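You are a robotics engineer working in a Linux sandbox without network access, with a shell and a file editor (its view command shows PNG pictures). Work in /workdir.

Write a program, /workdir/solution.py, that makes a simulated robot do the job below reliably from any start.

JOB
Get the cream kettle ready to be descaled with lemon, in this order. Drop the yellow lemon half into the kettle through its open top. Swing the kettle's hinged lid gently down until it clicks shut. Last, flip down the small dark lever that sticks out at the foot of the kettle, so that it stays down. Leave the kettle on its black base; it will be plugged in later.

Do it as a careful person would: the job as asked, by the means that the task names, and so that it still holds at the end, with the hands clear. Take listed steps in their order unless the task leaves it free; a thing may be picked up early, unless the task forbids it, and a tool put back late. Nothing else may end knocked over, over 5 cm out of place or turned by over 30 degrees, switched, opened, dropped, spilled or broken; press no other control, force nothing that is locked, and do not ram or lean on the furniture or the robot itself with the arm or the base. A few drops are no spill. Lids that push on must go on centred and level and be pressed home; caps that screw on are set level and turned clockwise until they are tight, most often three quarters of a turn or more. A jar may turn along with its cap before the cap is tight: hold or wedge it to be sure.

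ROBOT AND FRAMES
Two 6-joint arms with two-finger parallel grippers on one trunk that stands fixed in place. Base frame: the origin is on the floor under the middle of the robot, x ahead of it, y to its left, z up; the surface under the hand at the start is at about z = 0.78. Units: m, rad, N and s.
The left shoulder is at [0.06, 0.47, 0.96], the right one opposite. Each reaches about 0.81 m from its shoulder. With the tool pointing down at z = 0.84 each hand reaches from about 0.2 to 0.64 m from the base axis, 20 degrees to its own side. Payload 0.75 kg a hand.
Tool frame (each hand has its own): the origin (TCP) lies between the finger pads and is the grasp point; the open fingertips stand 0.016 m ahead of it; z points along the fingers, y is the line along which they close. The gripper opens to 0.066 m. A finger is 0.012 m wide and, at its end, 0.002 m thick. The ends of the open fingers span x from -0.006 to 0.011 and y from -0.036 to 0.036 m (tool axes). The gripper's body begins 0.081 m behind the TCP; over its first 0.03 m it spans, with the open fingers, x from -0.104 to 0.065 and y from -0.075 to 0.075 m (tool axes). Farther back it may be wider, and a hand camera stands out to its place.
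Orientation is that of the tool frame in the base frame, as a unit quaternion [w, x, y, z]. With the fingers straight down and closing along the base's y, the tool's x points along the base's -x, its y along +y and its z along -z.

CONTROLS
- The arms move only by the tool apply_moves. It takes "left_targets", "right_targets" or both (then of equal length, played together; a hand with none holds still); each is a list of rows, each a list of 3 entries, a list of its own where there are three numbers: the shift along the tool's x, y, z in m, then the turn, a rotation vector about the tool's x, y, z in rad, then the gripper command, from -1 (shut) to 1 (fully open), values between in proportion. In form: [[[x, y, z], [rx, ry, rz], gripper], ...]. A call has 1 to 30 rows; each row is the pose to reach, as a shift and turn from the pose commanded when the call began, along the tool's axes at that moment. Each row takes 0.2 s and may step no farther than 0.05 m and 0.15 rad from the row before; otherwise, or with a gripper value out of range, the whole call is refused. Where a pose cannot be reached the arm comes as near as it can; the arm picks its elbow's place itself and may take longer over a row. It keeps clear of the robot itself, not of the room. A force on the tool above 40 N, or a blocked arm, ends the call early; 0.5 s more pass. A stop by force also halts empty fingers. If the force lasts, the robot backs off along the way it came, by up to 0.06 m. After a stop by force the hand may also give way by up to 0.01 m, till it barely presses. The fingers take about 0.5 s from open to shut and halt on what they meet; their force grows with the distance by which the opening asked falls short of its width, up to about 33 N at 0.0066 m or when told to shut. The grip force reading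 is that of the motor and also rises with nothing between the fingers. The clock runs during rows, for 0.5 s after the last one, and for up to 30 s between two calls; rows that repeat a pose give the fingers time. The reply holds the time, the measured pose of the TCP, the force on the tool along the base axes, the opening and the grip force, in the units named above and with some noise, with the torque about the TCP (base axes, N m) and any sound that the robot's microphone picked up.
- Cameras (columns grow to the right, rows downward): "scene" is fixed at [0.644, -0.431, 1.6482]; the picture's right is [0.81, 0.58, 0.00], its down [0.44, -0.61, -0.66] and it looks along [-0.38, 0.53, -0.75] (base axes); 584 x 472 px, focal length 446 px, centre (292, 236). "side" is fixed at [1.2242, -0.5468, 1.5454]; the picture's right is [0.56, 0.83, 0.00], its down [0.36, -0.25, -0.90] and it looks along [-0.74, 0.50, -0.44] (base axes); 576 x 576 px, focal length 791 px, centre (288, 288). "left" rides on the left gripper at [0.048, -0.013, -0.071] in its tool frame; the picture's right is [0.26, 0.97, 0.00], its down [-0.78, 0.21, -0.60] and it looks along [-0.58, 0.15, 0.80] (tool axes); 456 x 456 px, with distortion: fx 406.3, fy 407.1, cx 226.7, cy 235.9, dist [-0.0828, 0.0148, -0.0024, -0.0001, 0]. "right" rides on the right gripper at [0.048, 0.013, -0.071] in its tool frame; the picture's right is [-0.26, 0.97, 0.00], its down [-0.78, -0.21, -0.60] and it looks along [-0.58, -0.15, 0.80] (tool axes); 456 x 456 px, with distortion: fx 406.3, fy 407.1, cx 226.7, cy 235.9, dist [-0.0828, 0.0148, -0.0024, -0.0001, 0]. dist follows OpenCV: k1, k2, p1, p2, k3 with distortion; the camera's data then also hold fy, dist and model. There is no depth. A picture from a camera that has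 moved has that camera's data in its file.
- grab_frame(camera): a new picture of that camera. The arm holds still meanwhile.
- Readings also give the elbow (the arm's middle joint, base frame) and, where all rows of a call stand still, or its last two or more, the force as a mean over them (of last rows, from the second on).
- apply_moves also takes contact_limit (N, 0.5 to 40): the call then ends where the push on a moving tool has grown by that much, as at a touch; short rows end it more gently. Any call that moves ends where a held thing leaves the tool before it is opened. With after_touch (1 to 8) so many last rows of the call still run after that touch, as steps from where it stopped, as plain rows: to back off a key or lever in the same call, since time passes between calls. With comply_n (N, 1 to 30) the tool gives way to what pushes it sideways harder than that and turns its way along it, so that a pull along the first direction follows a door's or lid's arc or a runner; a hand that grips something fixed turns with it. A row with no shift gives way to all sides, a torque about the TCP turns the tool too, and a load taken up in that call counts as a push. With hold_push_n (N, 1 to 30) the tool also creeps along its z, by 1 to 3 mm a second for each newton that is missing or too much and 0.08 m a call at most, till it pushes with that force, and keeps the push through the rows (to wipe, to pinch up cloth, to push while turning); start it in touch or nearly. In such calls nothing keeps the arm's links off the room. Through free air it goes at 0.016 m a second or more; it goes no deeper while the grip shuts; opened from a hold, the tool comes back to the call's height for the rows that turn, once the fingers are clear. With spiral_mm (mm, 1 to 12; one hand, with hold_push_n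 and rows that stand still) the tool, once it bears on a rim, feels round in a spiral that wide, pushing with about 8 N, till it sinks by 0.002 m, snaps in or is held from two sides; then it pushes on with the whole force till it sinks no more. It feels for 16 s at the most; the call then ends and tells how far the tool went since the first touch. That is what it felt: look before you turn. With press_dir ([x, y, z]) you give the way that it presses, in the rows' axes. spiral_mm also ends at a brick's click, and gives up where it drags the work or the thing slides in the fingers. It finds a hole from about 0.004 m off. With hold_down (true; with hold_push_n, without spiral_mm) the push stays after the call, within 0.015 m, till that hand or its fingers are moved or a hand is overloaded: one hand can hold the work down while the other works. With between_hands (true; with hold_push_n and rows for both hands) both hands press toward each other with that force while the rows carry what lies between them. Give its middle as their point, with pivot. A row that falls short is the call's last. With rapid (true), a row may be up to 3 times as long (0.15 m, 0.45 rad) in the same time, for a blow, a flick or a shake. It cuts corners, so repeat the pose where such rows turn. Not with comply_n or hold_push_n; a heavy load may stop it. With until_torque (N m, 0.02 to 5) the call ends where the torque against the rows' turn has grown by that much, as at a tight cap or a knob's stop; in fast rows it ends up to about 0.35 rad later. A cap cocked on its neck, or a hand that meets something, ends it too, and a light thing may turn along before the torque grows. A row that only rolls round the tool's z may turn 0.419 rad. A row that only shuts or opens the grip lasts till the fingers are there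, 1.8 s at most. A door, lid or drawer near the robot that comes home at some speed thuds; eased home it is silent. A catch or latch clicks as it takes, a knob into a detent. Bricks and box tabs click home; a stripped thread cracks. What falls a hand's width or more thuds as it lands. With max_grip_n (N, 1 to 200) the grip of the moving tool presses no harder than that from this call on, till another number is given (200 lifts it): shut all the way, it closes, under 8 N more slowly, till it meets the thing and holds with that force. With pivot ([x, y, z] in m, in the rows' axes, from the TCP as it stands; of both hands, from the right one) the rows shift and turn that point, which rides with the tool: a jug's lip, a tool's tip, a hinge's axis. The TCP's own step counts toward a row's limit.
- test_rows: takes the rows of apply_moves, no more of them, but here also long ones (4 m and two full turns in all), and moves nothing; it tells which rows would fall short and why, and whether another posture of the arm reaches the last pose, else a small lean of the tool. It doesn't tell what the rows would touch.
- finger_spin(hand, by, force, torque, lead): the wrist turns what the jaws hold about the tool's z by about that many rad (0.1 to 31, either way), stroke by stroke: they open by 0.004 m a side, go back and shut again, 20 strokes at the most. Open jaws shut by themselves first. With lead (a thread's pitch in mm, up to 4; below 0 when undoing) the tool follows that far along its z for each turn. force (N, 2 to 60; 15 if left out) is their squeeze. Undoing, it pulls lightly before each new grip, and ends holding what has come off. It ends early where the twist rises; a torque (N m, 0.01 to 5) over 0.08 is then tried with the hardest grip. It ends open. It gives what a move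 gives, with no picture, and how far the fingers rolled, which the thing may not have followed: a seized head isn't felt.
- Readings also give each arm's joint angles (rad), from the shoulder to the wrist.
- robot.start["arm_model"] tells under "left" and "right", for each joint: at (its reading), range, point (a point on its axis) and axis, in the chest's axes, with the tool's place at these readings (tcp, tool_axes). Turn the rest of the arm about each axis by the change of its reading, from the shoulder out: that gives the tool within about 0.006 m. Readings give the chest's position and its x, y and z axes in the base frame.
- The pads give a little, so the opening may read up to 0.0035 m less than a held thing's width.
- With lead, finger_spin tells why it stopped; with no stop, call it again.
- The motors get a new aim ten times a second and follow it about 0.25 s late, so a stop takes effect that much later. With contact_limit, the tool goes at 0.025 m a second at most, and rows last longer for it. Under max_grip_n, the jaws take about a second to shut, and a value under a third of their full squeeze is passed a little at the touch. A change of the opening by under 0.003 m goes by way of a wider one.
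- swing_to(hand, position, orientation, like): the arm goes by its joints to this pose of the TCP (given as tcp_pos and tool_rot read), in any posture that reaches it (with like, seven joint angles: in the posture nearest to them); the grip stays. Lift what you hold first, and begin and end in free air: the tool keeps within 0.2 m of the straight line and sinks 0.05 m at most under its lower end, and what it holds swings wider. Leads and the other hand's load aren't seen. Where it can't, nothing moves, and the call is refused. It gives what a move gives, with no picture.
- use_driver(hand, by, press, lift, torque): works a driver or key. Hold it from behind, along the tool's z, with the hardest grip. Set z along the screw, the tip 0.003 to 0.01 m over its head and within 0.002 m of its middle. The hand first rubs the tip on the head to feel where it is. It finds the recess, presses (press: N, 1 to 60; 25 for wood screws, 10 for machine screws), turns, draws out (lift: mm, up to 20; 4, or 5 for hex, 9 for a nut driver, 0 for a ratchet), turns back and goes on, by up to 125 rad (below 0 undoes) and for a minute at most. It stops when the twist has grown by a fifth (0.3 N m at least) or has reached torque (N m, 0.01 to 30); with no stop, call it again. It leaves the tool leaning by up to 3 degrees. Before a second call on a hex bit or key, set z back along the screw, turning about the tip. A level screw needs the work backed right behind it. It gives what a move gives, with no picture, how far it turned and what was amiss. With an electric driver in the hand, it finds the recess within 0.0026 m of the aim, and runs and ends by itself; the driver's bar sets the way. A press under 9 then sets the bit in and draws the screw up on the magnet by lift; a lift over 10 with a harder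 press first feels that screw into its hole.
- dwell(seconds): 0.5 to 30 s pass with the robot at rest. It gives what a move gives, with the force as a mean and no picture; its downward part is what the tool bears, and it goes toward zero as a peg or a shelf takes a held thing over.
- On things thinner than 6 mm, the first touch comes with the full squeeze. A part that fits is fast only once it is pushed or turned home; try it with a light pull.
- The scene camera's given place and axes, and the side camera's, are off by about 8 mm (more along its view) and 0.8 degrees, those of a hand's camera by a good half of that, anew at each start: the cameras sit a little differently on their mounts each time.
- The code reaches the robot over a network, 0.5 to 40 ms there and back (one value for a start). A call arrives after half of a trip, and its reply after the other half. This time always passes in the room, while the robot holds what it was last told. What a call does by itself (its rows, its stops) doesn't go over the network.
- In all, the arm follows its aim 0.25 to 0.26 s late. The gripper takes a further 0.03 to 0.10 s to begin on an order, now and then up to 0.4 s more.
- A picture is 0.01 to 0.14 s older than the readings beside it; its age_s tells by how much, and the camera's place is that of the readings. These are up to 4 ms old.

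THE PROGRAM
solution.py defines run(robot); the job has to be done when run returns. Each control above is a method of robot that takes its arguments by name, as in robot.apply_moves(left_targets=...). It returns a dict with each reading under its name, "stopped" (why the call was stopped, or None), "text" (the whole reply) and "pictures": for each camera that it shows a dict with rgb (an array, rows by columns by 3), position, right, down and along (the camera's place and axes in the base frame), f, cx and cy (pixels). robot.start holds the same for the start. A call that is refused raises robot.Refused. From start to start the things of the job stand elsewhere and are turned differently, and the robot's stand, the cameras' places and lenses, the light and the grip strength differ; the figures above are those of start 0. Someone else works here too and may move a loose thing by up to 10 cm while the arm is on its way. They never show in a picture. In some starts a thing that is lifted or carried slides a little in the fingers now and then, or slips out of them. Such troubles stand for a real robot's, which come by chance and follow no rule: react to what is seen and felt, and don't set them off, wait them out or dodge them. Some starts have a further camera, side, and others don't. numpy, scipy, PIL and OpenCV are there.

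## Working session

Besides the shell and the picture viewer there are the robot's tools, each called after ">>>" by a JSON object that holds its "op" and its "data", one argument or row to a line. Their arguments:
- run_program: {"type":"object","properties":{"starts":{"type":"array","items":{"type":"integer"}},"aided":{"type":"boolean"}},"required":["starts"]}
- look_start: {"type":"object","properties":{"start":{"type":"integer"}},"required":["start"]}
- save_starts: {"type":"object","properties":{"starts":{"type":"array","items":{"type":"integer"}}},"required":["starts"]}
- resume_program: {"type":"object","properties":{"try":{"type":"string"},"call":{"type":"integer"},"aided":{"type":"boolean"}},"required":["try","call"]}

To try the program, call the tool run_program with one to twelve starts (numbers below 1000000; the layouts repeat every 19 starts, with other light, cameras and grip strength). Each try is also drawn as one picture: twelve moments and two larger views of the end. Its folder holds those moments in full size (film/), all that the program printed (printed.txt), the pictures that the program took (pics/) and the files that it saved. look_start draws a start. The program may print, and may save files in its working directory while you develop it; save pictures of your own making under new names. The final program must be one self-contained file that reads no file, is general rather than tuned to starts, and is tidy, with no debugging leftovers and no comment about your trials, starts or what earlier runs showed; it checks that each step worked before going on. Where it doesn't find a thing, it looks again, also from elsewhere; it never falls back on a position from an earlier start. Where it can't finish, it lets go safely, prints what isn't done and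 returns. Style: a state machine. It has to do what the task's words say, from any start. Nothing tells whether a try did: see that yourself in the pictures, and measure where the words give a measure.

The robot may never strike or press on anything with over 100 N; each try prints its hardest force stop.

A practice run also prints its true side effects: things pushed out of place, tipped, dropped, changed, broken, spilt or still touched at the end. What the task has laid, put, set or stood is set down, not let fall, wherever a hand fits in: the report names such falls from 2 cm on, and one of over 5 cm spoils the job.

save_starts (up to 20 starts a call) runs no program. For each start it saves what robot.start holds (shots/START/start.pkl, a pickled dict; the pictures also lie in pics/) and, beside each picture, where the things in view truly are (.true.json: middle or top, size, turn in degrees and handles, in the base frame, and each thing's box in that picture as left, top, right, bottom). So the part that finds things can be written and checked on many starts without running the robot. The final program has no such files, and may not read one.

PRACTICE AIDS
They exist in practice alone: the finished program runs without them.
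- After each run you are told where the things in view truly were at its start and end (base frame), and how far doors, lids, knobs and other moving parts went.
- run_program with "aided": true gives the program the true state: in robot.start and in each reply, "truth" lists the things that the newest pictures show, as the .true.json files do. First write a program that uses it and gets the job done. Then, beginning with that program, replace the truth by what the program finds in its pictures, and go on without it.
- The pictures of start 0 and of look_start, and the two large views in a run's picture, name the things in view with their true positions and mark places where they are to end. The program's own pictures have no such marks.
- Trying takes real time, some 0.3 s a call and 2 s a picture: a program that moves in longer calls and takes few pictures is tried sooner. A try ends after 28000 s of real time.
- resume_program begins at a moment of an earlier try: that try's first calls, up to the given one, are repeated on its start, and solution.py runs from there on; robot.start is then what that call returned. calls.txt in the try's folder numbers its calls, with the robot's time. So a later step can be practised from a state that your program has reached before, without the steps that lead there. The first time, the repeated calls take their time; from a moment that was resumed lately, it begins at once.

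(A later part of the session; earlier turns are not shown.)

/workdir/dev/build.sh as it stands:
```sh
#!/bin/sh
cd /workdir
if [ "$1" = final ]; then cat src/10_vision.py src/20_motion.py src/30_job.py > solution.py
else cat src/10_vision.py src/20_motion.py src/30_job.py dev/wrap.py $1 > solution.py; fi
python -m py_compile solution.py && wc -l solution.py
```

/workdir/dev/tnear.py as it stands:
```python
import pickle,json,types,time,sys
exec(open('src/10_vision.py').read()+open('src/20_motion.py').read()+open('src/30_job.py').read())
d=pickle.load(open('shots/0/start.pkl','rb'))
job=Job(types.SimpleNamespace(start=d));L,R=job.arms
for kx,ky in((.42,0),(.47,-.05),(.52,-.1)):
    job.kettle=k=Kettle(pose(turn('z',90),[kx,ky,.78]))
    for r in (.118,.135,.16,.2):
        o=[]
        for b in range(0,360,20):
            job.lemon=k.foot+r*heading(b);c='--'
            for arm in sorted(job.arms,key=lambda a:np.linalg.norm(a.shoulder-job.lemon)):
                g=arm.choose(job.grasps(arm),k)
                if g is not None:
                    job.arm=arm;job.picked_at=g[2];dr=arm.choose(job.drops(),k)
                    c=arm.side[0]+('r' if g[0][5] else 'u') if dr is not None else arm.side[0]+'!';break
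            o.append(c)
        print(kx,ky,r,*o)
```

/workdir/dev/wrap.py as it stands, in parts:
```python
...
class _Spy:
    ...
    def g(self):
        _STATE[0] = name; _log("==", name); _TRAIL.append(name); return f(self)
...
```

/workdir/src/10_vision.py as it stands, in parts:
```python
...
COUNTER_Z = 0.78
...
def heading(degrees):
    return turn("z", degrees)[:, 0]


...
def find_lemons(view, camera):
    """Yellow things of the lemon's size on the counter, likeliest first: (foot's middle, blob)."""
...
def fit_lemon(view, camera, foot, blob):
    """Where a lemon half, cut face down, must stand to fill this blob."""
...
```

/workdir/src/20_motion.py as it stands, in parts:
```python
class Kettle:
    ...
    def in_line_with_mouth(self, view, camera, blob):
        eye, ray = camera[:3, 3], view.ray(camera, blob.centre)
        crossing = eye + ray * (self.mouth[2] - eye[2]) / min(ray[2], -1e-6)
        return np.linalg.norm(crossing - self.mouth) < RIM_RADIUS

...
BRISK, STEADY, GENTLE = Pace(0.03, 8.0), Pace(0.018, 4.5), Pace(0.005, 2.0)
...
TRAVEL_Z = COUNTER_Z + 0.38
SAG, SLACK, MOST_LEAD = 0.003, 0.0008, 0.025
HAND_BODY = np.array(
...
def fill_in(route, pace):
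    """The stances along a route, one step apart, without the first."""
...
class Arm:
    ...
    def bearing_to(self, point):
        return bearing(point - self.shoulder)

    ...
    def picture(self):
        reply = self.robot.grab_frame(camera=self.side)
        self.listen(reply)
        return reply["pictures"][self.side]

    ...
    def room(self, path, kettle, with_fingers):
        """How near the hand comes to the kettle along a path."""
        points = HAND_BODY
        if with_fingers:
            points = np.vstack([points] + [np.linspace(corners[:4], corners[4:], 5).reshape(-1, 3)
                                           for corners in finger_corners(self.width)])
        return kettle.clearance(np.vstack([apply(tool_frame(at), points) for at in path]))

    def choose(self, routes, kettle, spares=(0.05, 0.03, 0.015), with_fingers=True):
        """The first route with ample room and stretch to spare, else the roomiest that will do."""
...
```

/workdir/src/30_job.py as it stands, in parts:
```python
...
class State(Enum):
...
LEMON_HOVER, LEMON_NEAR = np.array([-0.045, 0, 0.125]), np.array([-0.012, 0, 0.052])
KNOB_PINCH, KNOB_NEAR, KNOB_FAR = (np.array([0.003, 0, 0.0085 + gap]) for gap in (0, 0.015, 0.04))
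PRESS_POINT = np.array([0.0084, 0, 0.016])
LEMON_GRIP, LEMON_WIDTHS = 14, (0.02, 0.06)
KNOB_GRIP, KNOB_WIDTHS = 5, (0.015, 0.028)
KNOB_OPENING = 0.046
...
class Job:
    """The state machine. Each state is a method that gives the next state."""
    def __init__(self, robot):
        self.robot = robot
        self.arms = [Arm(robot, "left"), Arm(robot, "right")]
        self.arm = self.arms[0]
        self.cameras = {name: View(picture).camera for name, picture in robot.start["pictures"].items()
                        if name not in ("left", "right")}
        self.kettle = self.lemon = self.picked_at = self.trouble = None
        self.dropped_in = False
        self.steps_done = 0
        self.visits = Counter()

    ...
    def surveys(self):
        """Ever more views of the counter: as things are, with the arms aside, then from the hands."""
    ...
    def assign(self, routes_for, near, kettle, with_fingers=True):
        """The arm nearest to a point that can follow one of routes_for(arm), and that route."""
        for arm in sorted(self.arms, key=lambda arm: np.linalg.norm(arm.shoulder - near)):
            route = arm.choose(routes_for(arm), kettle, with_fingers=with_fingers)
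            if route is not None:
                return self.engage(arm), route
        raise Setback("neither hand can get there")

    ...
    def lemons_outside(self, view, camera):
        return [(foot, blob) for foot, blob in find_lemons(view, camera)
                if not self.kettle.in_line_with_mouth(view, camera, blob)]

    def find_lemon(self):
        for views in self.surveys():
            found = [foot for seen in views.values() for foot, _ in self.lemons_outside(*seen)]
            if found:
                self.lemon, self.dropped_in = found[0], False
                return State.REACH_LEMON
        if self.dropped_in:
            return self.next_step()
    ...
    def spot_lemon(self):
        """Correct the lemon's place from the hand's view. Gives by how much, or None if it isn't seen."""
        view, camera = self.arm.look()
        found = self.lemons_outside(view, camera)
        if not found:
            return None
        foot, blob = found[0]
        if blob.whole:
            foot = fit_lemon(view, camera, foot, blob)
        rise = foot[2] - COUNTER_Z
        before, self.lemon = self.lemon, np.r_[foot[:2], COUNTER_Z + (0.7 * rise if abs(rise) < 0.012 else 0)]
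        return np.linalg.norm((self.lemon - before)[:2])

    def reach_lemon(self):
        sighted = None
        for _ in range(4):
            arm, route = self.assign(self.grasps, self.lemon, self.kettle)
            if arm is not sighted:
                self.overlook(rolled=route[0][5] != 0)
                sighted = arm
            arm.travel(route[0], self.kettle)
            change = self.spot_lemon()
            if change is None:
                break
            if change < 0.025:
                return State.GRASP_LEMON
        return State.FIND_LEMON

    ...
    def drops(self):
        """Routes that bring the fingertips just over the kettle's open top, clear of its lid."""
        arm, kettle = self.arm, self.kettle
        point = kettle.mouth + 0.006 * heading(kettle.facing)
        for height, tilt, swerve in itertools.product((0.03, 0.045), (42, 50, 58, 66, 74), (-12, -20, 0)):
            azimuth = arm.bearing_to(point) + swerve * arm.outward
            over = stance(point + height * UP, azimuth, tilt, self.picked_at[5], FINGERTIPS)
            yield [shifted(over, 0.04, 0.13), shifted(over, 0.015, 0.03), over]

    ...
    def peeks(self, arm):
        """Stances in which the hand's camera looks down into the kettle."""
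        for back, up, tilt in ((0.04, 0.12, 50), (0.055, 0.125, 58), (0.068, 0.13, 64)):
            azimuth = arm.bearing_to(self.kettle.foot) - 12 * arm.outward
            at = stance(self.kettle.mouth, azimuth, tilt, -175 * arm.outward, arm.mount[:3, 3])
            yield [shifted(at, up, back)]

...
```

```bash
cd /workdir; export OMP_NUM_THREADS=1; python - <<'EOF'
s=open('src/30_job.py').read()
s=s.replace("arm, route = self.assign(self.grasps, self.lemon, self.kettle)","arm, route = self.assign(self.grasps, self.kettle.foot + 0.2 * heading(self.kettle.facing), self.kettle)")
s=s.replace('''        for height, tilt, swerve in itertools.product((0.03, 0.045), (42, 50, 58, 66, 74), (-12, -20, 0)):
''','''        for swerves in ((-12, -20, 0), (20, 35, 50)):
          for height, tilt, swerve in itertools.product((0.03, 0.045), (42, 50, 58, 66, 74), swerves):
''')
open('src/30_job.py','w').write(s)
s=open('dev/tnear.py').read()
s=s.replace("sorted(job.arms,key=lambda a:np.linalg.norm(a.shoulder-job.lemon))","job.arms").replace("arm.side[0]+'!';break","arm.side[0]+'!'\n                    if arm is R and dr is not None: X[tuple((dr[2][3:5]-[arm.bearing_to(k.mouth),0]).round(-0).astype(int)//5*5)+(g[0][5],round(dr[2][2],2),round(arm.room(fill_in(dr,BRISK),k,True),3),arm.choose(job.peeks(arm),k) is not None)]+=1\n                    break").replace("for kx,ky","X=Counter()\nfor kx,ky")+"print(X)\n"
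open('dev/tnear.py','w').write(s)
EOF
python dev/tnear.py | sed 's/np.int64//g; s/np.float64//g'
```

```text
0.42 0 0.118 -- -- lu lr lr lr lr lu lu lu lu r! r! r! r! r! r! --
0.42 0 0.135 -- lr lr lr lr lr lr lr lu lu lu r! r! r! r! r! r! r!
0.42 0 0.16 lu lr lr lr lr lr lr lr lr lr lu lu lu r! r! r! r! r!
0.42 0 0.2 -- lr lr lr lr lr lr lr lr lr lr lu lu r! r! r! r! r!
0.47 -0.05 0.118 -- -- -- lr lr lr lr lu lu lu lu r! r! r! r! r! -- --
0.47 -0.05 0.135 -- -- lr lr lr lr lr lr lu lu lu r! r! r! r! r! r! r!
0.47 -0.05 0.16 -- lr lr lr lr lr lr lr lr lr lu r! r! r! r! r! r! r!
0.47 -0.05 0.2 -- -- lr lr lr lr lr lr lr lr lr lu r! r! r! r! r! r!
0.52 -0.1 0.118 -- -- -- lu lr lr lr lu lu lu ru ru r! r! r! r! -- --
0.52 -0.1 0.135 -- -- -- lr lr lr lr lr lu lu lu r! r! r! r! r! r! --
0.52 -0.1 0.16 -- -- -- lr lr lr lr lr lr lr lu r! r! r! r! r! r! r!
0.52 -0.1 0.2 -- -- -- lr lr lr lr lr lr lr lr r! r! r! r! r! r! r!
Counter({((-50), (70), (0.0), (1.03), (0.007), False): 2})
```

```bash
cd /workdir; export OMP_NUM_THREADS=1; python - <<'EOF'
s=open('src/30_job.py').read()
s=s.replace('''        for swerves in ((-12, -20, 0), (20, 35, 50)):
          for height, tilt, swerve in itertools.product((0.03, 0.045), (42, 50, 58, 66, 74), swerves):
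''','''        for height, tilt, swerve in itertools.product((0.03, 0.045), (42, 50, 58, 66, 74), (-12, -20, 0)):
''')
s=s.replace('''            arm, route = self.assign(self.grasps, self.kettle.foot + 0.2 * heading(self.kettle.facing), self.kettle)
''','''            arm, route = self.assign(self.grasps, spout_side, self.kettle)
''').replace('''        sighted = None
        for _ in range(4):''','''        spout_side = self.kettle.foot + 0.2 * heading(self.kettle.facing)
        sighted = None
        for _ in range(4):''')
s=s.replace('''        return [(foot, blob) for foot, blob in find_lemons(view, camera)
                if not self.kettle.in_line_with_mouth(view, camera, blob)]

    def find_lemon(self):
        for views in self.surveys():
            found = [foot for seen in views.values() for foot, _ in self.lemons_outside(*seen)]
            if found:
                self.lemon, self.dropped_in = found[0], False
                return State.REACH_LEMON
''','''        """What may be the lemon, but for places that two close looks have shown to be empty."""
        return [(foot, blob) for foot, blob in find_lemons(view, camera)
                if not self.kettle.in_line_with_mouth(view, camera, blob)
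                and sum(np.linalg.norm(foot - place) < 0.02 for place in self.empty_places) < 2]

    def find_lemon(self):
        for views in self.surveys():
            found = [foot for seen in views.values() for foot, _ in self.lemons_outside(*seen)]
            if found:
                self.lemon = min(found, key=lambda foot: np.linalg.norm(foot - self.kettle.foot))
                return State.REACH_LEMON
''')
s=s.replace('''        self.dropped_in = False
        self.steps_done''','''        self.empty_places = []
        self.dropped_in = False
        self.steps_done''')
s=s.replace('''        if not found:
            return None
        foot, blob = found[0]
        if blob.whole:
            foot = fit_lemon(view, camera, foot, blob)
        rise = foot[2] - COUNTER_Z
        before, self.lemon = self.lemon, np.r_[foot[:2], COUNTER_Z + (0.7 * rise if abs(rise) < 0.012 else 0)]
''','''        if not found:
            self.empty_places.append(self.lemon)
            return None
        foot, blob = found[0]
        if blob.whole:
            foot = fit_lemon(view, camera, foot, blob)
        rise = np.clip(0.7 * (foot[2] - COUNTER_Z), -0.006, 0.007)
        before, self.lemon, self.dropped_in = self.lemon, np.r_[foot[:2], COUNTER_Z + rise], False
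''')
s=s.replace("KNOB_GRIP, KNOB_WIDTHS = 5,","KNOB_GRIP, KNOB_WIDTHS = 7,")
open('src/30_job.py','w').write(s)
EOF
grep -h "lemon ray" runs/01[12]*/log.txt | awk '{print $(NF-2), $NF}' | tr -d ']' | sort -n | awk '{printf "%s/%s ", $1,$2}'; dev/build.sh
```

```text
0.7397/10405 0.7771/15826 0.7794/15800 0.7794/17621 0.7801/15934 0.7803/7942 0.7804/18236 0.7804/7383 0.7805/16959 0.7814/17340 0.7814/6462 0.7822/18225 0.7824/7960 0.7826/8175 0.7827/15226 0.7829/17133 0.7834/17805 0.7834/8199 0.7837/16624 0.7842/7119 0.7842/8302 0.7845/19646 0.7846/8200 0.7848/8008 0.7849/7152 0.7852/7724 0.7857/18626 0.7861/8066 0.7862/18132 0.7862/7349 0.7866/19513 0.7866/7136 0.7866/7725 0.7869/8470 0.7878/8328 0.7883/7964 0.7903/8816 0.7984/10560 0.8007/9656 0.8018/9933 0.8039/28348 7349/ 9132/ 14668/ 19856/ 1319 solution.py
```

>>> {"op": "run_program", "data": {
  "starts": [207,204,212,213,214,215,216,217,218,219,220,221]
}}

```text
start 207: the program ran to its end; ended at 167 s after 107 calls; force stops 0; side effects: none; picture: runs/014_start207/film.png
truly, at the start (base frame, m): lemon half middle [0.355, 0.241, 0.797], turned -49.0 degrees; kettle middle [0.42, -0.082, 0.894], turned -90.0 degrees; kettle lid middle [0.421, -0.103, 1.052], turned to 81.8 degrees (shut 0.0, open 82.0); kettle switch middle [0.323, -0.106, 0.818], turned to 0.0 degrees (shut 0.0, open 14.0); kettle base middle [0.42, -0.05, 0.791], turned -90.0 degrees; kettle base cord middle [0.401, -0.251, 0.789]
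truly, at the end (base frame, m): lemon half middle [0.43, -0.069, 0.827], turned -67.0 degrees; kettle middle [0.419, -0.081, 0.894], turned -91.0 degrees; kettle lid middle [0.42, -0.053, 0.995], turned to -0.0 degrees (shut 0.0, open 82.0); kettle switch middle [0.323, -0.102, 0.809], turned to 14.0 degrees (shut 0.0, open 14.0); kettle base plug middle [0.388, -0.38, 0.801], turned -90.0 degrees; kettle base cord middle [0.401, -0.251, 0.789]; black grape middle [0.56, 0.491, 0.791], turned 67.0 degrees; black grape middle [0.565, 0.464, 0.79], turned -174.0 degrees; black grape middle [0.574, 0.44, 0.791], turned -83.0 degrees
truly, parts that move: kettle lid turns from 0 (shut) to 82 (open) degrees: 81.8 at the start, -0 to 82 on the way, -0 at the end; kettle switch turns from 0 (shut) to 14 (open) degrees: 0 at the start, 0 to 14 on the way, 14 at the end
maxF 23.2 find_kettle find_lemon reach_lemon grasp_lemon find_lemon reach_lemon grasp_lemon carry_lemon drop_lemon check_lemon [LID] [LEVER]

start 204: the program ran to its end; ended at 162 s after 102 calls; force stops 0; side effects: none; picture: runs/014_start204/film.png
truly, at the start (base frame, m): lemon half middle [0.397, 0.173, 0.797], turned -149.0 degrees; kettle middle [0.47, -0.081, 0.894], turned -90.0 degrees; kettle lid middle [0.471, -0.103, 1.052], turned to 81.8 degrees (shut 0.0, open 82.0); kettle switch middle [0.373, -0.106, 0.818], turned to 0.0 degrees (shut 0.0, open 14.0); kettle base cord middle [0.451, -0.251, 0.789]; kettle base plug middle [0.438, -0.38, 0.801], turned -90.0 degrees
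truly, at the end (base frame, m): lemon half middle [0.492, -0.088, 0.827], turned -148.0 degrees; kettle middle [0.467, -0.079, 0.894], turned -94.0 degrees; kettle lid middle [0.469, -0.051, 0.995], turned to -0.0 degrees (shut 0.0, open 82.0); kettle switch middle [0.37, -0.096, 0.809], turned to 14.0 degrees (shut 0.0, open 14.0); kettle base plug middle [0.438, -0.38, 0.801], turned -90.0 degrees; kettle base cord middle [0.451, -0.251, 0.789]
truly, parts that move: kettle lid turns from 0 (shut) to 82 (open) degrees: 81.8 at the start, -0 to 82 on the way, -0 at the end; kettle switch turns from 0 (shut) to 14 (open) degrees: 0 at the start, 0 to 14 on the way, 14 at the end; right table drawer slides from 0 (shut) to 320 (open) mm: 0 at the start, 0 to 0 on the way, 0 at the end
maxF 25.1 [LEMON] [LID] [LEVER]

start 212: the program ran to its end; ended at 156 s after 97 calls; force stops 0; side effects: none; picture: runs/014_start212/film.png
truly, at the start (base frame, m): lemon half middle [0.416, 0.099, 0.797], turned 156.0 degrees; kettle middle [0.47, -0.081, 0.894], turned -90.0 degrees; kettle lid middle [0.471, -0.103, 1.052], turned to 81.8 degrees (shut 0.0, open 82.0); kettle switch middle [0.373, -0.106, 0.818], turned to 0.0 degrees (shut 0.0, open 14.0)
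truly, at the end (base frame, m): lemon half middle [0.478, -0.069, 0.827], turned 116.0 degrees; kettle middle [0.468, -0.077, 0.894], turned -93.0 degrees; kettle lid middle [0.47, -0.049, 0.995], turned to -0.0 degrees (shut 0.0, open 82.0); kettle switch middle [0.372, -0.096, 0.809], turned to 14.0 degrees (shut 0.0, open 14.0); kettle base plug middle [0.438, -0.38, 0.801], turned -90.0 degrees; kettle base cord middle [0.451, -0.251, 0.788]
truly, parts that move: kettle lid turns from 0 (shut) to 82 (open) degrees: 81.8 at the start, -0 to 81.8 on the way, -0 at the end; kettle switch turns from 0 (shut) to 14 (open) degrees: 0 at the start, 0 to 14 on the way, 14 at the end; right table drawer slides from 0 (shut) to 320 (open) mm: 0 at the start, 0 to 0 on the way, 0 at the end
maxF 24.6 [LEMON] [LID] [LEVER]

start 213: the program ran to its end; ended at 170 s after 106 calls; force stops 0; side effects: none; picture: runs/014_start213/film.png
truly, at the start (base frame, m): lemon half middle [0.501, 0.202, 0.797], turned -87.0 degrees; kettle middle [0.52, -0.082, 0.894], turned -90.0 degrees; kettle lid middle [0.521, -0.103, 1.052], turned to 81.8 degrees (shut 0.0, open 82.0); kettle switch middle [0.423, -0.106, 0.818], turned to 0.0 degrees (shut 0.0, open 14.0)
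truly, at the end (base frame, m): lemon half middle [0.542, -0.09, 0.827], turned -79.0 degrees; kettle middle [0.519, -0.079, 0.894], turned -92.0 degrees; kettle lid middle [0.52, -0.051, 0.995], turned to -0.0 degrees (shut 0.0, open 82.0); kettle switch middle [0.422, -0.1, 0.809], turned to 14.0 degrees (shut 0.0, open 14.0); kettle base plug middle [0.488, -0.38, 0.801], turned -90.0 degrees
truly, parts that move: kettle lid turns from 0 (shut) to 82 (open) degrees: 81.8 at the start, -0 to 82 on the way, -0 at the end; kettle switch turns from 0 (shut) to 14 (open) degrees: 0 at the start, 0 to 14 on the way, 14 at the end; right table drawer slides from 0 (shut) to 320 (open) mm: 0 at the start, 0 to 0 on the way, 0 at the end
maxF 30.8 find_kettle find_lemon reach_lemon grasp_lemon reach_lemon grasp_lemon carry_lemon drop_lemon check_lemon [LID] [LEVER]

start 214: the program ran to its end; ended at 163 s after 100 calls; force stops 0; side effects: none; picture: runs/014_start214/film.png
truly, at the start (base frame, m): lemon half middle [0.494, 0.145, 0.797], turned -164.0 degrees; kettle middle [0.52, -0.031, 0.894], turned -90.0 degrees; kettle lid middle [0.521, -0.053, 1.052], turned to 81.8 degrees (shut 0.0, open 82.0); kettle switch middle [0.423, -0.056, 0.818], turned to 0.0 degrees (shut 0.0, open 14.0)
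truly, at the end (base frame, m): lemon half middle [0.533, -0.022, 0.827], turned -170.0 degrees; kettle middle [0.519, -0.03, 0.894], turned -91.0 degrees; kettle lid middle [0.52, -0.002, 0.995], turned to -0.0 degrees (shut 0.0, open 82.0); kettle switch middle [0.424, -0.052, 0.809], turned to 14.0 degrees (shut 0.0, open 14.0); kettle base plug middle [0.488, -0.33, 0.801], turned -90.0 degrees
truly, parts that move: kettle lid turns from 0 (shut) to 82 (open) degrees: 81.8 at the start, -0 to 82 on the way, -0 at the end; kettle switch turns from 0 (shut) to 14 (open) degrees: 0 at the start, 0 to 14 on the way, 14 at the end; right table drawer slides from 0 (shut) to 320 (open) mm: 0 at the start, 0 to 0 on the way, 0 at the end
maxF 26.3 [LEMON] [LID] [LEVER]

start 215: the program ran to its end; ended at 156 s after 98 calls; force stops 0; side effects: none; picture: runs/014_start215/film.png
truly, at the start (base frame, m): lemon half middle [0.397, 0.236, 0.797], turned -108.0 degrees; kettle middle [0.42, -0.081, 0.894], turned -90.0 degrees; kettle lid middle [0.421, -0.103, 1.052], turned to 81.8 degrees (shut 0.0, open 82.0); kettle switch middle [0.323, -0.106, 0.818], turned to 0.0 degrees (shut 0.0, open 14.0); kettle base middle [0.42, -0.05, 0.791], turned -90.0 degrees; kettle base cord middle [0.401, -0.251, 0.789]
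truly, at the end (base frame, m): lemon half middle [0.431, -0.073, 0.827], turned -124.0 degrees; kettle middle [0.416, -0.078, 0.894], turned -92.0 degrees; kettle lid middle [0.417, -0.05, 0.995], turned to -0.0 degrees (shut 0.0, open 82.0); kettle switch middle [0.319, -0.098, 0.809], turned to 14.0 degrees (shut 0.0, open 14.0); kettle base plug middle [0.388, -0.38, 0.801], turned -90.0 degrees; kettle base cord middle [0.401, -0.251, 0.788]
truly, parts that move: kettle lid turns from 0 (shut) to 82 (open) degrees: 81.8 at the start, -0 to 82 on the way, -0 at the end; kettle switch turns from 0 (shut) to 14 (open) degrees: 0 at the start, 0 to 14 on the way, 14 at the end; right table drawer slides from 0 (shut) to 320 (open) mm: 0 at the start, 0 to 0 on the way, 0 at the end
maxF 23.4 [LEMON] [LID] [LEVER]

start 216: the program ran to its end; ended at 163 s after 98 calls; force stops 0; side effects: none; picture: runs/014_start216/film.png
truly, at the start (base frame, m): lemon half middle [0.526, 0.193, 0.797], turned -11.0 degrees; kettle middle [0.52, -0.082, 0.894], turned -90.0 degrees; kettle lid middle [0.521, -0.103, 1.052], turned to 81.8 degrees (shut 0.0, open 82.0); kettle switch middle [0.423, -0.106, 0.818], turned to 0.0 degrees (shut 0.0, open 14.0)
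truly, at the end (base frame, m): lemon half middle [0.543, -0.093, 0.827], turned -38.0 degrees; kettle middle [0.52, -0.081, 0.894], turned -90.0 degrees; kettle lid middle [0.521, -0.053, 0.995], turned to -0.0 degrees (shut 0.0, open 82.0); kettle switch middle [0.424, -0.105, 0.809], turned to 14.0 degrees (shut 0.0, open 14.0); kettle base plug middle [0.488, -0.38, 0.801], turned -90.0 degrees
truly, parts that move: kettle lid turns from 0 (shut) to 82 (open) degrees: 81.8 at the start, -0 to 82 on the way, -0 at the end; kettle switch turns from 0 (shut) to 14 (open) degrees: 0 at the start, 0 to 14 on the way, 14 at the end; right table drawer slides from 0 (shut) to 320 (open) mm: 0 at the start, 0 to 0 on the way, 0 at the end
SWING_LID: the right arm stopped: stopped in row 3 (right hand): the held thing left the tool; the commanded pose is now the measured one
maxF 23.0 find_kettle find_lemon reach_lemon grasp_lemon reach_lemon grasp_lemon carry_lemon drop_lemon check_lemon check_lid grasp_knob swing_lid recover check_lid [LEVER]

start 217: the program ran to its end; ended at 163 s after 103 calls; force stops 0; side effects: none; picture: runs/014_start217/film.png
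truly, at the start (base frame, m): lemon half middle [0.437, 0.156, 0.797], turned 130.0 degrees; kettle middle [0.52, -0.131, 0.894], turned -90.0 degrees; kettle lid middle [0.521, -0.153, 1.052], turned to 81.8 degrees (shut 0.0, open 82.0); kettle switch middle [0.423, -0.156, 0.818], turned to 0.0 degrees (shut 0.0, open 14.0)
truly, at the end (base frame, m): lemon half middle [0.553, -0.131, 0.827], turned 131.0 degrees; kettle middle [0.52, -0.129, 0.894], turned -92.0 degrees; kettle lid middle [0.521, -0.101, 0.995], turned to -0.0 degrees (shut 0.0, open 82.0); kettle switch middle [0.424, -0.149, 0.809], turned to 14.0 degrees (shut 0.0, open 14.0); kettle base plug middle [0.488, -0.43, 0.801], turned -90.0 degrees; kettle base cord middle [0.501, -0.301, 0.789]
truly, parts that move: kettle lid turns from 0 (shut) to 82 (open) degrees: 81.8 at the start, -0 to 81.8 on the way, -0 at the end; kettle switch turns from 0 (shut) to 14 (open) degrees: 0 at the start, 0 to 14 on the way, 14 at the end; right table drawer slides from 0 (shut) to 320 (open) mm: 0 at the start, 0 to 0 on the way, 0 at the end
maxF 26.3 [LEMON] [LID] [LEVER]

start 218: the program ran to its end; ended at 172 s after 105 calls; force stops 0; side effects: none; picture: runs/014_start218/film.png
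truly, at the start (base frame, m): lemon half middle [0.451, 0.089, 0.797], turned 53.0 degrees; kettle middle [0.47, -0.081, 0.894], turned -90.0 degrees; kettle lid middle [0.471, -0.103, 1.052], turned to 81.8 degrees (shut 0.0, open 82.0); kettle switch middle [0.373, -0.106, 0.818], turned to 0.0 degrees (shut 0.0, open 14.0); kettle base cord middle [0.451, -0.251, 0.789]; kettle base plug middle [0.438, -0.38, 0.801], turned -90.0 degrees; kettle base middle [0.47, -0.05, 0.791], turned -90.0 degrees
truly, at the end (base frame, m): lemon half middle [0.489, -0.086, 0.827], turned 23.0 degrees; kettle middle [0.469, -0.081, 0.894], turned -90.0 degrees; kettle lid middle [0.469, -0.053, 0.995], turned to -0.0 degrees (shut 0.0, open 82.0); kettle switch middle [0.373, -0.104, 0.809], turned to 14.0 degrees (shut 0.0, open 14.0); kettle base plug middle [0.438, -0.38, 0.801], turned -90.0 degrees; kettle base cord middle [0.451, -0.251, 0.789]
truly, parts that move: kettle lid turns from 0 (shut) to 82 (open) degrees: 81.8 at the start, -0 to 82 on the way, -0 at the end; kettle switch turns from 0 (shut) to 14 (open) degrees: 0 at the start, 0 to 14 on the way, 14 at the end; right table drawer slides from 0 (shut) to 320 (open) mm: 0 at the start, 0 to 0 on the way, 0 at the end
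maxF 24.2 [LEMON] [LID] [LEVER]

start 219: the program ran to its end; ended at 158 s after 99 calls; force stops 0; side effects: none; picture: runs/014_start219/film.png
truly, at the start (base frame, m): lemon half middle [0.469, 0.21, 0.797], turned -79.0 degrees; kettle middle [0.52, -0.031, 0.894], turned -90.0 degrees; kettle lid middle [0.521, -0.053, 1.052], turned to 81.8 degrees (shut 0.0, open 82.0); kettle switch middle [0.423, -0.056, 0.818], turned to 0.0 degrees (shut 0.0, open 14.0)
truly, at the end (base frame, m): lemon half middle [0.545, -0.029, 0.827], turned -89.0 degrees; kettle middle [0.519, -0.03, 0.894], turned -91.0 degrees; kettle lid middle [0.52, -0.002, 0.995], turned to -0.0 degrees (shut 0.0, open 82.0); kettle switch middle [0.423, -0.052, 0.809], turned to 14.0 degrees (shut 0.0, open 14.0); kettle base plug middle [0.488, -0.33, 0.801], turned -90.0 degrees
truly, parts that move: kettle lid turns from 0 (shut) to 82 (open) degrees: 81.8 at the start, -0 to 82 on the way, -0 at the end; kettle switch turns from 0 (shut) to 14 (open) degrees: 0 at the start, 0 to 14 on the way, 14 at the end
maxF 25.1 [LEMON] [LID] [LEVER]

start 220: the program ran to its end; ended at 140 s after 83 calls; force stops 0; side effects: none; picture: runs/014_start220/film.png
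truly, at the start (base frame, m): lemon half middle [0.407, 0.1, 0.797], turned 135.0 degrees; kettle middle [0.47, -0.082, 0.894], turned -90.0 degrees; kettle lid middle [0.471, -0.103, 1.052], turned to 81.8 degrees (shut 0.0, open 82.0); kettle switch middle [0.373, -0.106, 0.818], turned to 0.0 degrees (shut 0.0, open 14.0)
truly, at the end (base frame, m): lemon half middle [0.495, -0.091, 0.827], turned 166.0 degrees; kettle middle [0.47, -0.082, 0.894], turned -90.0 degrees; kettle lid middle [0.471, -0.054, 0.995], turned to -0.0 degrees (shut 0.0, open 82.0); kettle switch middle [0.374, -0.105, 0.809], turned to 14.0 degrees (shut 0.0, open 14.0); kettle base plug middle [0.438, -0.38, 0.801], turned -90.0 degrees; kettle base cord middle [0.451, -0.251, 0.789]
truly, parts that move: kettle lid turns from 0 (shut) to 82 (open) degrees: 81.8 at the start, -0 to 82 on the way, -0 at the end; kettle switch turns from 0 (shut) to 14 (open) degrees: 0 at the start, 0 to 14 on the way, 14 at the end; right table drawer slides from 0 (shut) to 320 (open) mm: 0 at the start, 0 to 0 on the way, 0 at the end
SWING_LID: the right arm stopped: stopped in row 3 (right hand): the held thing left the tool; the commanded pose is now the measured one
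maxF 23.7 [LEMON] check_lid grasp_knob swing_lid recover check_lid [LEVER]

start 221: the program ran to its end; ended at 153 s after 97 calls; force stops 0; side effects: none; picture: runs/014_start221/film.png
truly, at the start (base frame, m): lemon half middle [0.388, 0.199, 0.797], turned -44.0 degrees; kettle middle [0.47, -0.031, 0.894], turned -90.0 degrees; kettle lid middle [0.471, -0.053, 1.052], turned to 81.8 degrees (shut 0.0, open 82.0); kettle switch middle [0.373, -0.056, 0.818], turned to 0.0 degrees (shut 0.0, open 14.0); kettle base plug middle [0.438, -0.33, 0.801], turned -90.0 degrees
truly, at the end (base frame, m): lemon half middle [0.483, -0.015, 0.827], turned -38.0 degrees; kettle middle [0.47, -0.031, 0.894], turned -90.0 degrees; kettle lid middle [0.47, -0.003, 0.995], turned to -0.0 degrees (shut 0.0, open 82.0); kettle switch middle [0.374, -0.054, 0.809], turned to 14.0 degrees (shut 0.0, open 14.0); kettle base plug middle [0.438, -0.33, 0.801], turned -90.0 degrees
truly, parts that move: kettle lid turns from 0 (shut) to 82 (open) degrees: 81.8 at the start, -0 to 81.8 on the way, -0 at the end; kettle switch turns from 0 (shut) to 14 (open) degrees: 0 at the start, 0 to 14 on the way, 14 at the end
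maxF 27.5 [LEMON] [LID] [LEVER]
```

```bash
cd /workdir; for s in 216 220; do echo "### $s"; sed -n '/== grasp_knob/,/== recover/p' runs/014_start$s/log.txt | cut -c1-250 | tail -n +11; done
```

```text
### 216
 60 t=100.3 r n=3 p=[ 0.5146 -0.1412  1.0895] miss=[-2.  -1.5  1.7] lead=[-0.9  1.9 -4. ] ang=[83. 55.  0.] w=0.0459 gf=0.1 F=[0.9, -0.4, 6.1] 
 61 ['right']
    fit13 q=0.69 shift=[-0.4  0.4  0.7] turn=[-0.  0.  0.]
 62 t=103.2 r n=3 p=[ 0.5183 -0.1337  1.0821] miss=[ 1.  -0.1 -1.4] lead=[ 1.4  3.2 -5.8] ang=[83. 55.  0.] w=0.0459 gf=0.0 F=[1.0, -0.8, 3.7] 
 63 t=104.3 r n=3 p=[ 0.5184 -0.1271  1.0757] miss=[ 0.4  0.4 -3.5] lead=[ 1.3  3.2 -5.3] ang=[83. 55.  0.] w=0.0459 gf=0.0 F=[-14.8, -7.1, -2.7] 
 64 t=105.2 r n=2 p=[ 0.5192 -0.1267  1.0781] miss=[ 1.2  0.8 -1.1] lead=[ 1.3  3.2 -2.6] ang=[83. 55.  0.] w=0.0459 gf=0.1 F=[-15.9, -6.4, -4.9] 
 65 t=106.1 r n=2 p=[ 0.5184 -0.1279  1.0793] miss=[ 0.4 -0.4  0.1] lead=[0. 0. 3.] ang=[83. 55.  0.] w=0.0459 gf=0.0 F=[-14.4, -3.5, -6.7] 
 66 t=108.8 r n=3 p=[ 0.5198 -0.1295  1.0818] miss=[ 1.8 -2.   2.6] lead=[0. 0. 3.] ang=[83. 55.  0.] w=0.0233 gf=9.0 F=[-9.6, -2.4, 0.3] 
== swing_lid
 67 t=110.0 r n=3 p=[ 0.5202 -0.125   1.0823] miss=[ 0.3 -3.6 -0.3] lead=[0. 0. 3.] ang=[83. 55.  0.] w=0.023 gf=8.2 F=[-19.5, -7.5, -5.8] 
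 68 t=111.1 r n=3 p=[ 0.5198 -0.1156  1.0827] miss=[-0.2 -2.4  0.1] lead=[0.  2.2 3. ] ang=[83. 55.  0.] w=0.0229 gf=8.4 F=[-17.7, -8.2, -4.0] 
 69 t=112.2 r n=3 p=[ 0.5195 -0.1067  1.0821] miss=[-0.5 -1.6  0.3] lead=[0.  3.5 3. ] ang=[83. 55.  0.] w=0.0229 gf=7.9 F=[-17.0, -10.0, -3.9] 
 70 t=113.3 r n=3 p=[ 0.5199 -0.0968  1.0802] miss=[-0.2  0.4  0.1] lead=[0.  4.1 3. ] ang=[83. 55.  0.] w=0.0229 gf=8.2 F=[-19.0, -10.2, -5.2] 
 71 t=114.5 r n=3 p=[ 0.5199 -0.0898  1.0779] miss=[-0.3 -0.4  0.4] lead=[0.  4.1 3. ] ang=[83. 55.  0.] w=0.0229 gf=7.6 F=[-19.5, -12.0, -1.8] 
 72 t=115.6 r n=3 p=[ 0.52   -0.0829  1.075 ] miss=[-0.3 -0.9  0.8] lead=[0.  4.1 3. ] ang=[83. 55.  0.] w=0.023 gf=8.4 F=[-18.4, -10.7, -2.5] 
 73 t=116.7 r n=3 p=[ 0.5201 -0.0754  1.0708] miss=[-0.3 -0.5  0.7] lead=[0.  4.2 3. ] ang=[83. 55.  0.] w=0.023 gf=7.6 F=[-17.6, -11.8, -0.9] 
 74 t=117.9 r n=3 p=[ 0.5204 -0.0686  1.0663] miss=[-0.  -0.3  1. ] lead=[0.  4.2 3. ] ang=[83. 55.  0.] w=0.023 gf=8.7 F=[-8.6, -6.0, 0.2] 
 75 t=119.1 r n=3 p=[ 0.5192 -0.0625  1.065 ] miss=[-1.3 -0.2  5.1] lead=[0.  4.2 2.9] ang=[83. 55.  0.] w=0.0136 gf=0.0 F=[-8.7, -4.0, -4.3] stopped in row 3 (right hand): the held thing left the tool; the commanded pose is now the measured one hear
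== recover
### 220
 53 t=86.7 r n=3 p=[ 0.4752 -0.1375  1.0917] miss=[-2.4 -0.4  3.8] lead=[-2.1  2.6 -1.5] ang=[89. 55.  0.] w=0.0461 gf=0.1 F=[1.9, -0.8, 6.2] 
 54 t=87.6 r n=2 p=[ 0.4764 -0.1368  1.0881] miss=[-1.2  0.3  0.2] lead=[-0.5  2.6 -4.5] ang=[89. 55.  0.] w=0.0461 gf=0.1 F=[2.8, 0.2, 6.3] 
 55 ['right']
    fit10 q=0.66 shift=[-0.7 -0.9  0.6] turn=[0.  0.  0.1]
 56 t=90.5 r n=3 p=[ 0.4768 -0.1306  1.0832] miss=[-1.   0.4 -0.3] lead=[ 0.2  3.3 -4.5] ang=[89. 55.  0.] w=0.0461 gf=0.0 F=[-2.3, -2.3, 2.6] 
 57 t=91.7 r n=3 p=[ 0.4767 -0.125   1.078 ] miss=[-1.2 -0.2 -1.2] lead=[ 0.3  3.3 -4.5] ang=[89. 55.  0.] w=0.0461 gf=0.1 F=[-7.8, -4.6, -0.4] 
 58 t=92.6 r n=2 p=[ 0.4761 -0.1245  1.081 ] miss=[-1.8  0.3  1.8] lead=[0. 0. 3.] ang=[89. 55.  0.] w=0.0461 gf=0.0 F=[-14.3, -4.1, -6.1] 
 59 t=95.3 r n=3 p=[ 0.4785 -0.1266  1.0818] miss=[ 0.6 -1.8  2.6] lead=[0. 0. 3.] ang=[89. 55.  0.] w=0.0224 gf=9.3 F=[0.6, 0.5, 0.7] 
== swing_lid
 60 t=96.5 r n=3 p=[ 0.4785 -0.1231  1.0828] miss=[-0.1 -4.6  0.2] lead=[0. 0. 3.] ang=[89. 55.  0.] w=0.0221 gf=8.0 F=[-15.6, -8.5, -7.6] 
 61 t=97.6 r n=3 p=[ 0.4766 -0.1113  1.0855] miss=[-2.1 -1.   2.9] lead=[0. 3. 3.] ang=[89. 55.  0.] w=0.011 gf=0.0 F=[-4.3, -0.9, -2.1] stopped in row 3 (right hand): the held thing left the tool; the commanded pose is now the measured one heard: cl
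== recover
```

```bash
cd /workdir; export OMP_NUM_THREADS=1; for s in runs/014*; do echo -n "${s##*start} "; grep -B1 "== swing_lid" $s/log.txt | head -1 | grep -o "miss=.*gf=[0-9.]*" | sed 's/lead.*w=/w=/'; done
sed -i 's/np.array(\[0.003, 0, 0.0085 + gap\]) for gap in (0, 0.015, 0.04)/np.array([0.003, 0, 0.005 + gap]) for gap in (0, 0.018, 0.043)/' src/30_job.py
sed -i 's/SAG, SLACK, MOST_LEAD = 0.003,/SAG, SLACK, MOST_LEAD = 0.0015,/' src/20_motion.py
cat > dev/x_pinch.py <<'EOF'

_sw = Job.swing_lid
def _sw2(self):
    p = self.arm.picture(); cv2.imwrite("pinch.jpg", p["rgb"][..., ::-1]); return _sw(self)
Job.swing_lid = _sw2
_lg = Job.let_go
def _lg2(self):
    p = self.arm.picture(); cv2.imwrite("shut.jpg", p["rgb"][..., ::-1]); return _lg(self)
Job.let_go = _lg2
EOF
dev/build.sh dev/x_pinch.py
```

```text
204 miss=[-0.1 -0.1  1. ] w=0.0239 gf=4.5
207 miss=[ 0.8 -2.2 -1.4] w=0.0235 gf=5.6
212 miss=[-2.3 -0.5  2.2] w=0.0236 gf=7.7
213 miss=[ 1.1 -2.4  0.7] w=0.0234 gf=7.0
214 miss=[ 1.3 -0.6 -0.4] w=0.0225 gf=8.0
215 miss=[-0.2 -2.  -0.9] w=0.0237 gf=8.2
216 miss=[ 1.8 -2.   2.6] w=0.0233 gf=9.0
217 miss=[-1.3  1.1  2.7] w=0.0232 gf=8.2
218 miss=[ 1.3 -2.6  0.3] w=0.0235 gf=5.1
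219 miss=[ 1.4 -1.2 -1.3] w=0.0228 gf=6.2
220 miss=[ 0.6 -1.8  2.6] w=0.0224 gf=9.3
221 miss=[-0.9  0.  -1.7] w=0.0239 gf=5.6
1328 solution.py
```

>>> {"op": "run_program", "data": {
  "starts": [216,220,204,200,217,211],
  "aided": true
}}

```text
start 216: the program ran to its end; ended at 156 s after 100 calls; force stops 0; side effects: none; picture: runs/015_start216/film.png
truly, at the start (base frame, m): lemon half middle [0.526, 0.193, 0.797], turned -11.0 degrees; kettle middle [0.52, -0.082, 0.894], turned -90.0 degrees; kettle lid middle [0.521, -0.103, 1.052], turned to 81.8 degrees (shut 0.0, open 82.0); kettle switch middle [0.423, -0.106, 0.818], turned to 0.0 degrees (shut 0.0, open 14.0)
truly, at the end (base frame, m): lemon half middle [0.544, -0.09, 0.827], turned -17.0 degrees; kettle middle [0.519, -0.081, 0.894], turned -90.0 degrees; kettle lid middle [0.52, -0.053, 0.995], turned to -0.0 degrees (shut 0.0, open 82.0); kettle switch middle [0.424, -0.104, 0.809], turned to 14.0 degrees (shut 0.0, open 14.0); kettle base plug middle [0.488, -0.38, 0.801], turned -90.0 degrees
truly, parts that move: kettle lid turns from 0 (shut) to 82 (open) degrees: 81.8 at the start, -0 to 82 on the way, -0 at the end; kettle switch turns from 0 (shut) to 14 (open) degrees: 0 at the start, 0 to 14 on the way, 14 at the end; right table drawer slides from 0 (shut) to 320 (open) mm: 0 at the start, 0 to 0 on the way, 0 at the end
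maxF 23.3 [LEMON] [LID] [LEVER]

start 220: the program ran to its end; ended at 161 s after 105 calls; force stops 0; side effects: none; picture: runs/015_start220/film.png
truly, at the start (base frame, m): lemon half middle [0.407, 0.1, 0.797], turned 135.0 degrees; kettle middle [0.47, -0.082, 0.894], turned -90.0 degrees; kettle lid middle [0.471, -0.103, 1.052], turned to 81.8 degrees (shut 0.0, open 82.0); kettle switch middle [0.373, -0.106, 0.818], turned to 0.0 degrees (shut 0.0, open 14.0)
truly, at the end (base frame, m): lemon half middle [0.489, -0.089, 0.827], turned 132.0 degrees; kettle middle [0.469, -0.08, 0.894], turned -91.0 degrees; kettle lid middle [0.47, -0.052, 0.995], turned to -0.0 degrees (shut 0.0, open 82.0); kettle switch middle [0.373, -0.101, 0.809], turned to 14.0 degrees (shut 0.0, open 14.0); kettle base plug middle [0.438, -0.38, 0.801], turned -90.0 degrees; kettle base cord middle [0.451, -0.251, 0.789]
truly, parts that move: kettle lid turns from 0 (shut) to 82 (open) degrees: 81.8 at the start, -0 to 82 on the way, -0 at the end; kettle switch turns from 0 (shut) to 14 (open) degrees: 0 at the start, 0 to 14 on the way, 14 at the end; right table drawer slides from 0 (shut) to 320 (open) mm: 0 at the start, 0 to 0 on the way, 0 at the end
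maxF 23.5 [LEMON] [LID] [LEVER]

start 204: the program ran to its end; ended at 158 s after 101 calls; force stops 0; side effects: none; picture: runs/015_start204/film.png
truly, at the start (base frame, m): lemon half middle [0.397, 0.173, 0.797], turned -149.0 degrees; kettle middle [0.47, -0.081, 0.894], turned -90.0 degrees; kettle lid middle [0.471, -0.103, 1.052], turned to 81.8 degrees (shut 0.0, open 82.0); kettle switch middle [0.373, -0.106, 0.818], turned to 0.0 degrees (shut 0.0, open 14.0); kettle base cord middle [0.451, -0.251, 0.789]; kettle base plug middle [0.438, -0.38, 0.801], turned -90.0 degrees
truly, at the end (base frame, m): lemon half middle [0.477, -0.053, 0.827], turned -136.0 degrees; kettle middle [0.467, -0.078, 0.894], turned -93.0 degrees; kettle lid middle [0.469, -0.05, 0.995], turned to -0.0 degrees (shut 0.0, open 82.0); kettle switch middle [0.37, -0.096, 0.809], turned to 14.0 degrees (shut 0.0, open 14.0); kettle base plug middle [0.438, -0.38, 0.801], turned -90.0 degrees; kettle base cord middle [0.451, -0.251, 0.789]
truly, parts that move: kettle lid turns from 0 (shut) to 82 (open) degrees: 81.8 at the start, -0 to 82 on the way, -0 at the end; kettle switch turns from 0 (shut) to 14 (open) degrees: 0 at the start, 0 to 14 on the way, 14 at the end; right table drawer slides from 0 (shut) to 320 (open) mm: 0 at the start, 0 to 0 on the way, 0 at the end
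maxF 24.3 [LEMON] [LID] [LEVER]

start 200: the program ran to its end; ended at 170 s after 107 calls; force stops 0; side effects: none; picture: runs/015_start200/film.png
truly, at the start (base frame, m): lemon half middle [0.469, 0.21, 0.797], turned -79.0 degrees; kettle middle [0.52, -0.031, 0.894], turned -90.0 degrees; kettle lid middle [0.521, -0.053, 1.052], turned to 81.8 degrees (shut 0.0, open 82.0); kettle switch middle [0.423, -0.056, 0.818], turned to 0.0 degrees (shut 0.0, open 14.0); kettle base plug middle [0.488, -0.33, 0.801], turned -90.0 degrees
truly, at the end (base frame, m): lemon half middle [0.543, -0.034, 0.827], turned -111.0 degrees; kettle middle [0.52, -0.025, 0.894], turned -93.0 degrees; kettle lid middle [0.522, 0.003, 0.995], turned to -0.0 degrees (shut 0.0, open 82.0); kettle switch middle [0.423, -0.043, 0.809], turned to 14.0 degrees (shut 0.0, open 14.0); kettle base plug middle [0.488, -0.33, 0.801], turned -90.0 degrees
truly, parts that move: kettle lid turns from 0 (shut) to 82 (open) degrees: 81.8 at the start, -0 to 81.8 on the way, -0 at the end; kettle switch turns from 0 (shut) to 14 (open) degrees: 0 at the start, 0 to 14 on the way, 14 at the end
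maxF 26.0 find_kettle find_lemon reach_lemon grasp_lemon reach_lemon grasp_lemon carry_lemon drop_lemon check_lemon [LID] [LEVER]

start 217: the program ran to its end; ended at 161 s after 104 calls; force stops 0; side effects: none; picture: runs/015_start217/film.png
truly, at the start (base frame, m): lemon half middle [0.437, 0.156, 0.797], turned 130.0 degrees; kettle middle [0.52, -0.131, 0.894], turned -90.0 degrees; kettle lid middle [0.521, -0.153, 1.052], turned to 81.8 degrees (shut 0.0, open 82.0); kettle switch middle [0.423, -0.156, 0.818], turned to 0.0 degrees (shut 0.0, open 14.0)
truly, at the end (base frame, m): lemon half middle [0.552, -0.13, 0.827], turned 128.0 degrees; kettle middle [0.519, -0.128, 0.894], turned -93.0 degrees; kettle lid middle [0.521, -0.1, 0.995], turned to -0.0 degrees (shut 0.0, open 82.0); kettle switch middle [0.422, -0.146, 0.809], turned to 14.0 degrees (shut 0.0, open 14.0); kettle base plug middle [0.488, -0.43, 0.801], turned -90.0 degrees; kettle base cord middle [0.501, -0.301, 0.789]
truly, parts that move: kettle lid turns from 0 (shut) to 82 (open) degrees: 81.8 at the start, -0 to 81.8 on the way, -0 at the end; kettle switch turns from 0 (shut) to 14 (open) degrees: 0 at the start, 0 to 14 on the way, 14 at the end
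maxF 26.4 [LEMON] [LID] [LEVER]

start 211: the program ran to its end; ended at 162 s after 103 calls; force stops 0; side effects: none; picture: runs/015_start211/film.png
truly, at the start (base frame, m): lemon half middle [0.466, 0.121, 0.797], turned 78.0 degrees; kettle middle [0.52, -0.081, 0.894], turned -90.0 degrees; kettle lid middle [0.521, -0.103, 1.052], turned to 81.8 degrees (shut 0.0, open 82.0); kettle switch middle [0.423, -0.106, 0.818], turned to 0.0 degrees (shut 0.0, open 14.0); kettle base cord middle [0.501, -0.251, 0.789]
truly, at the end (base frame, m): lemon half middle [0.545, -0.09, 0.827], turned 89.0 degrees; kettle middle [0.52, -0.081, 0.894], turned -91.0 degrees; kettle lid middle [0.521, -0.053, 0.995], turned to -0.0 degrees (shut 0.0, open 82.0); kettle switch middle [0.424, -0.103, 0.809], turned to 14.0 degrees (shut 0.0, open 14.0); kettle base plug middle [0.488, -0.38, 0.801], turned -90.0 degrees; kettle base cord middle [0.501, -0.251, 0.788]
truly, parts that move: kettle lid turns from 0 (shut) to 82 (open) degrees: 81.8 at the start, -0 to 81.8 on the way, -0 at the end; kettle switch turns from 0 (shut) to 14 (open) degrees: 0 at the start, 0 to 14 on the way, 14 at the end; right table drawer slides from 0 (shut) to 320 (open) mm: 0 at the start, 0 to 0 on the way, 0 at the end
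maxF 25.1 [LEMON] [LID] [LEVER]
```

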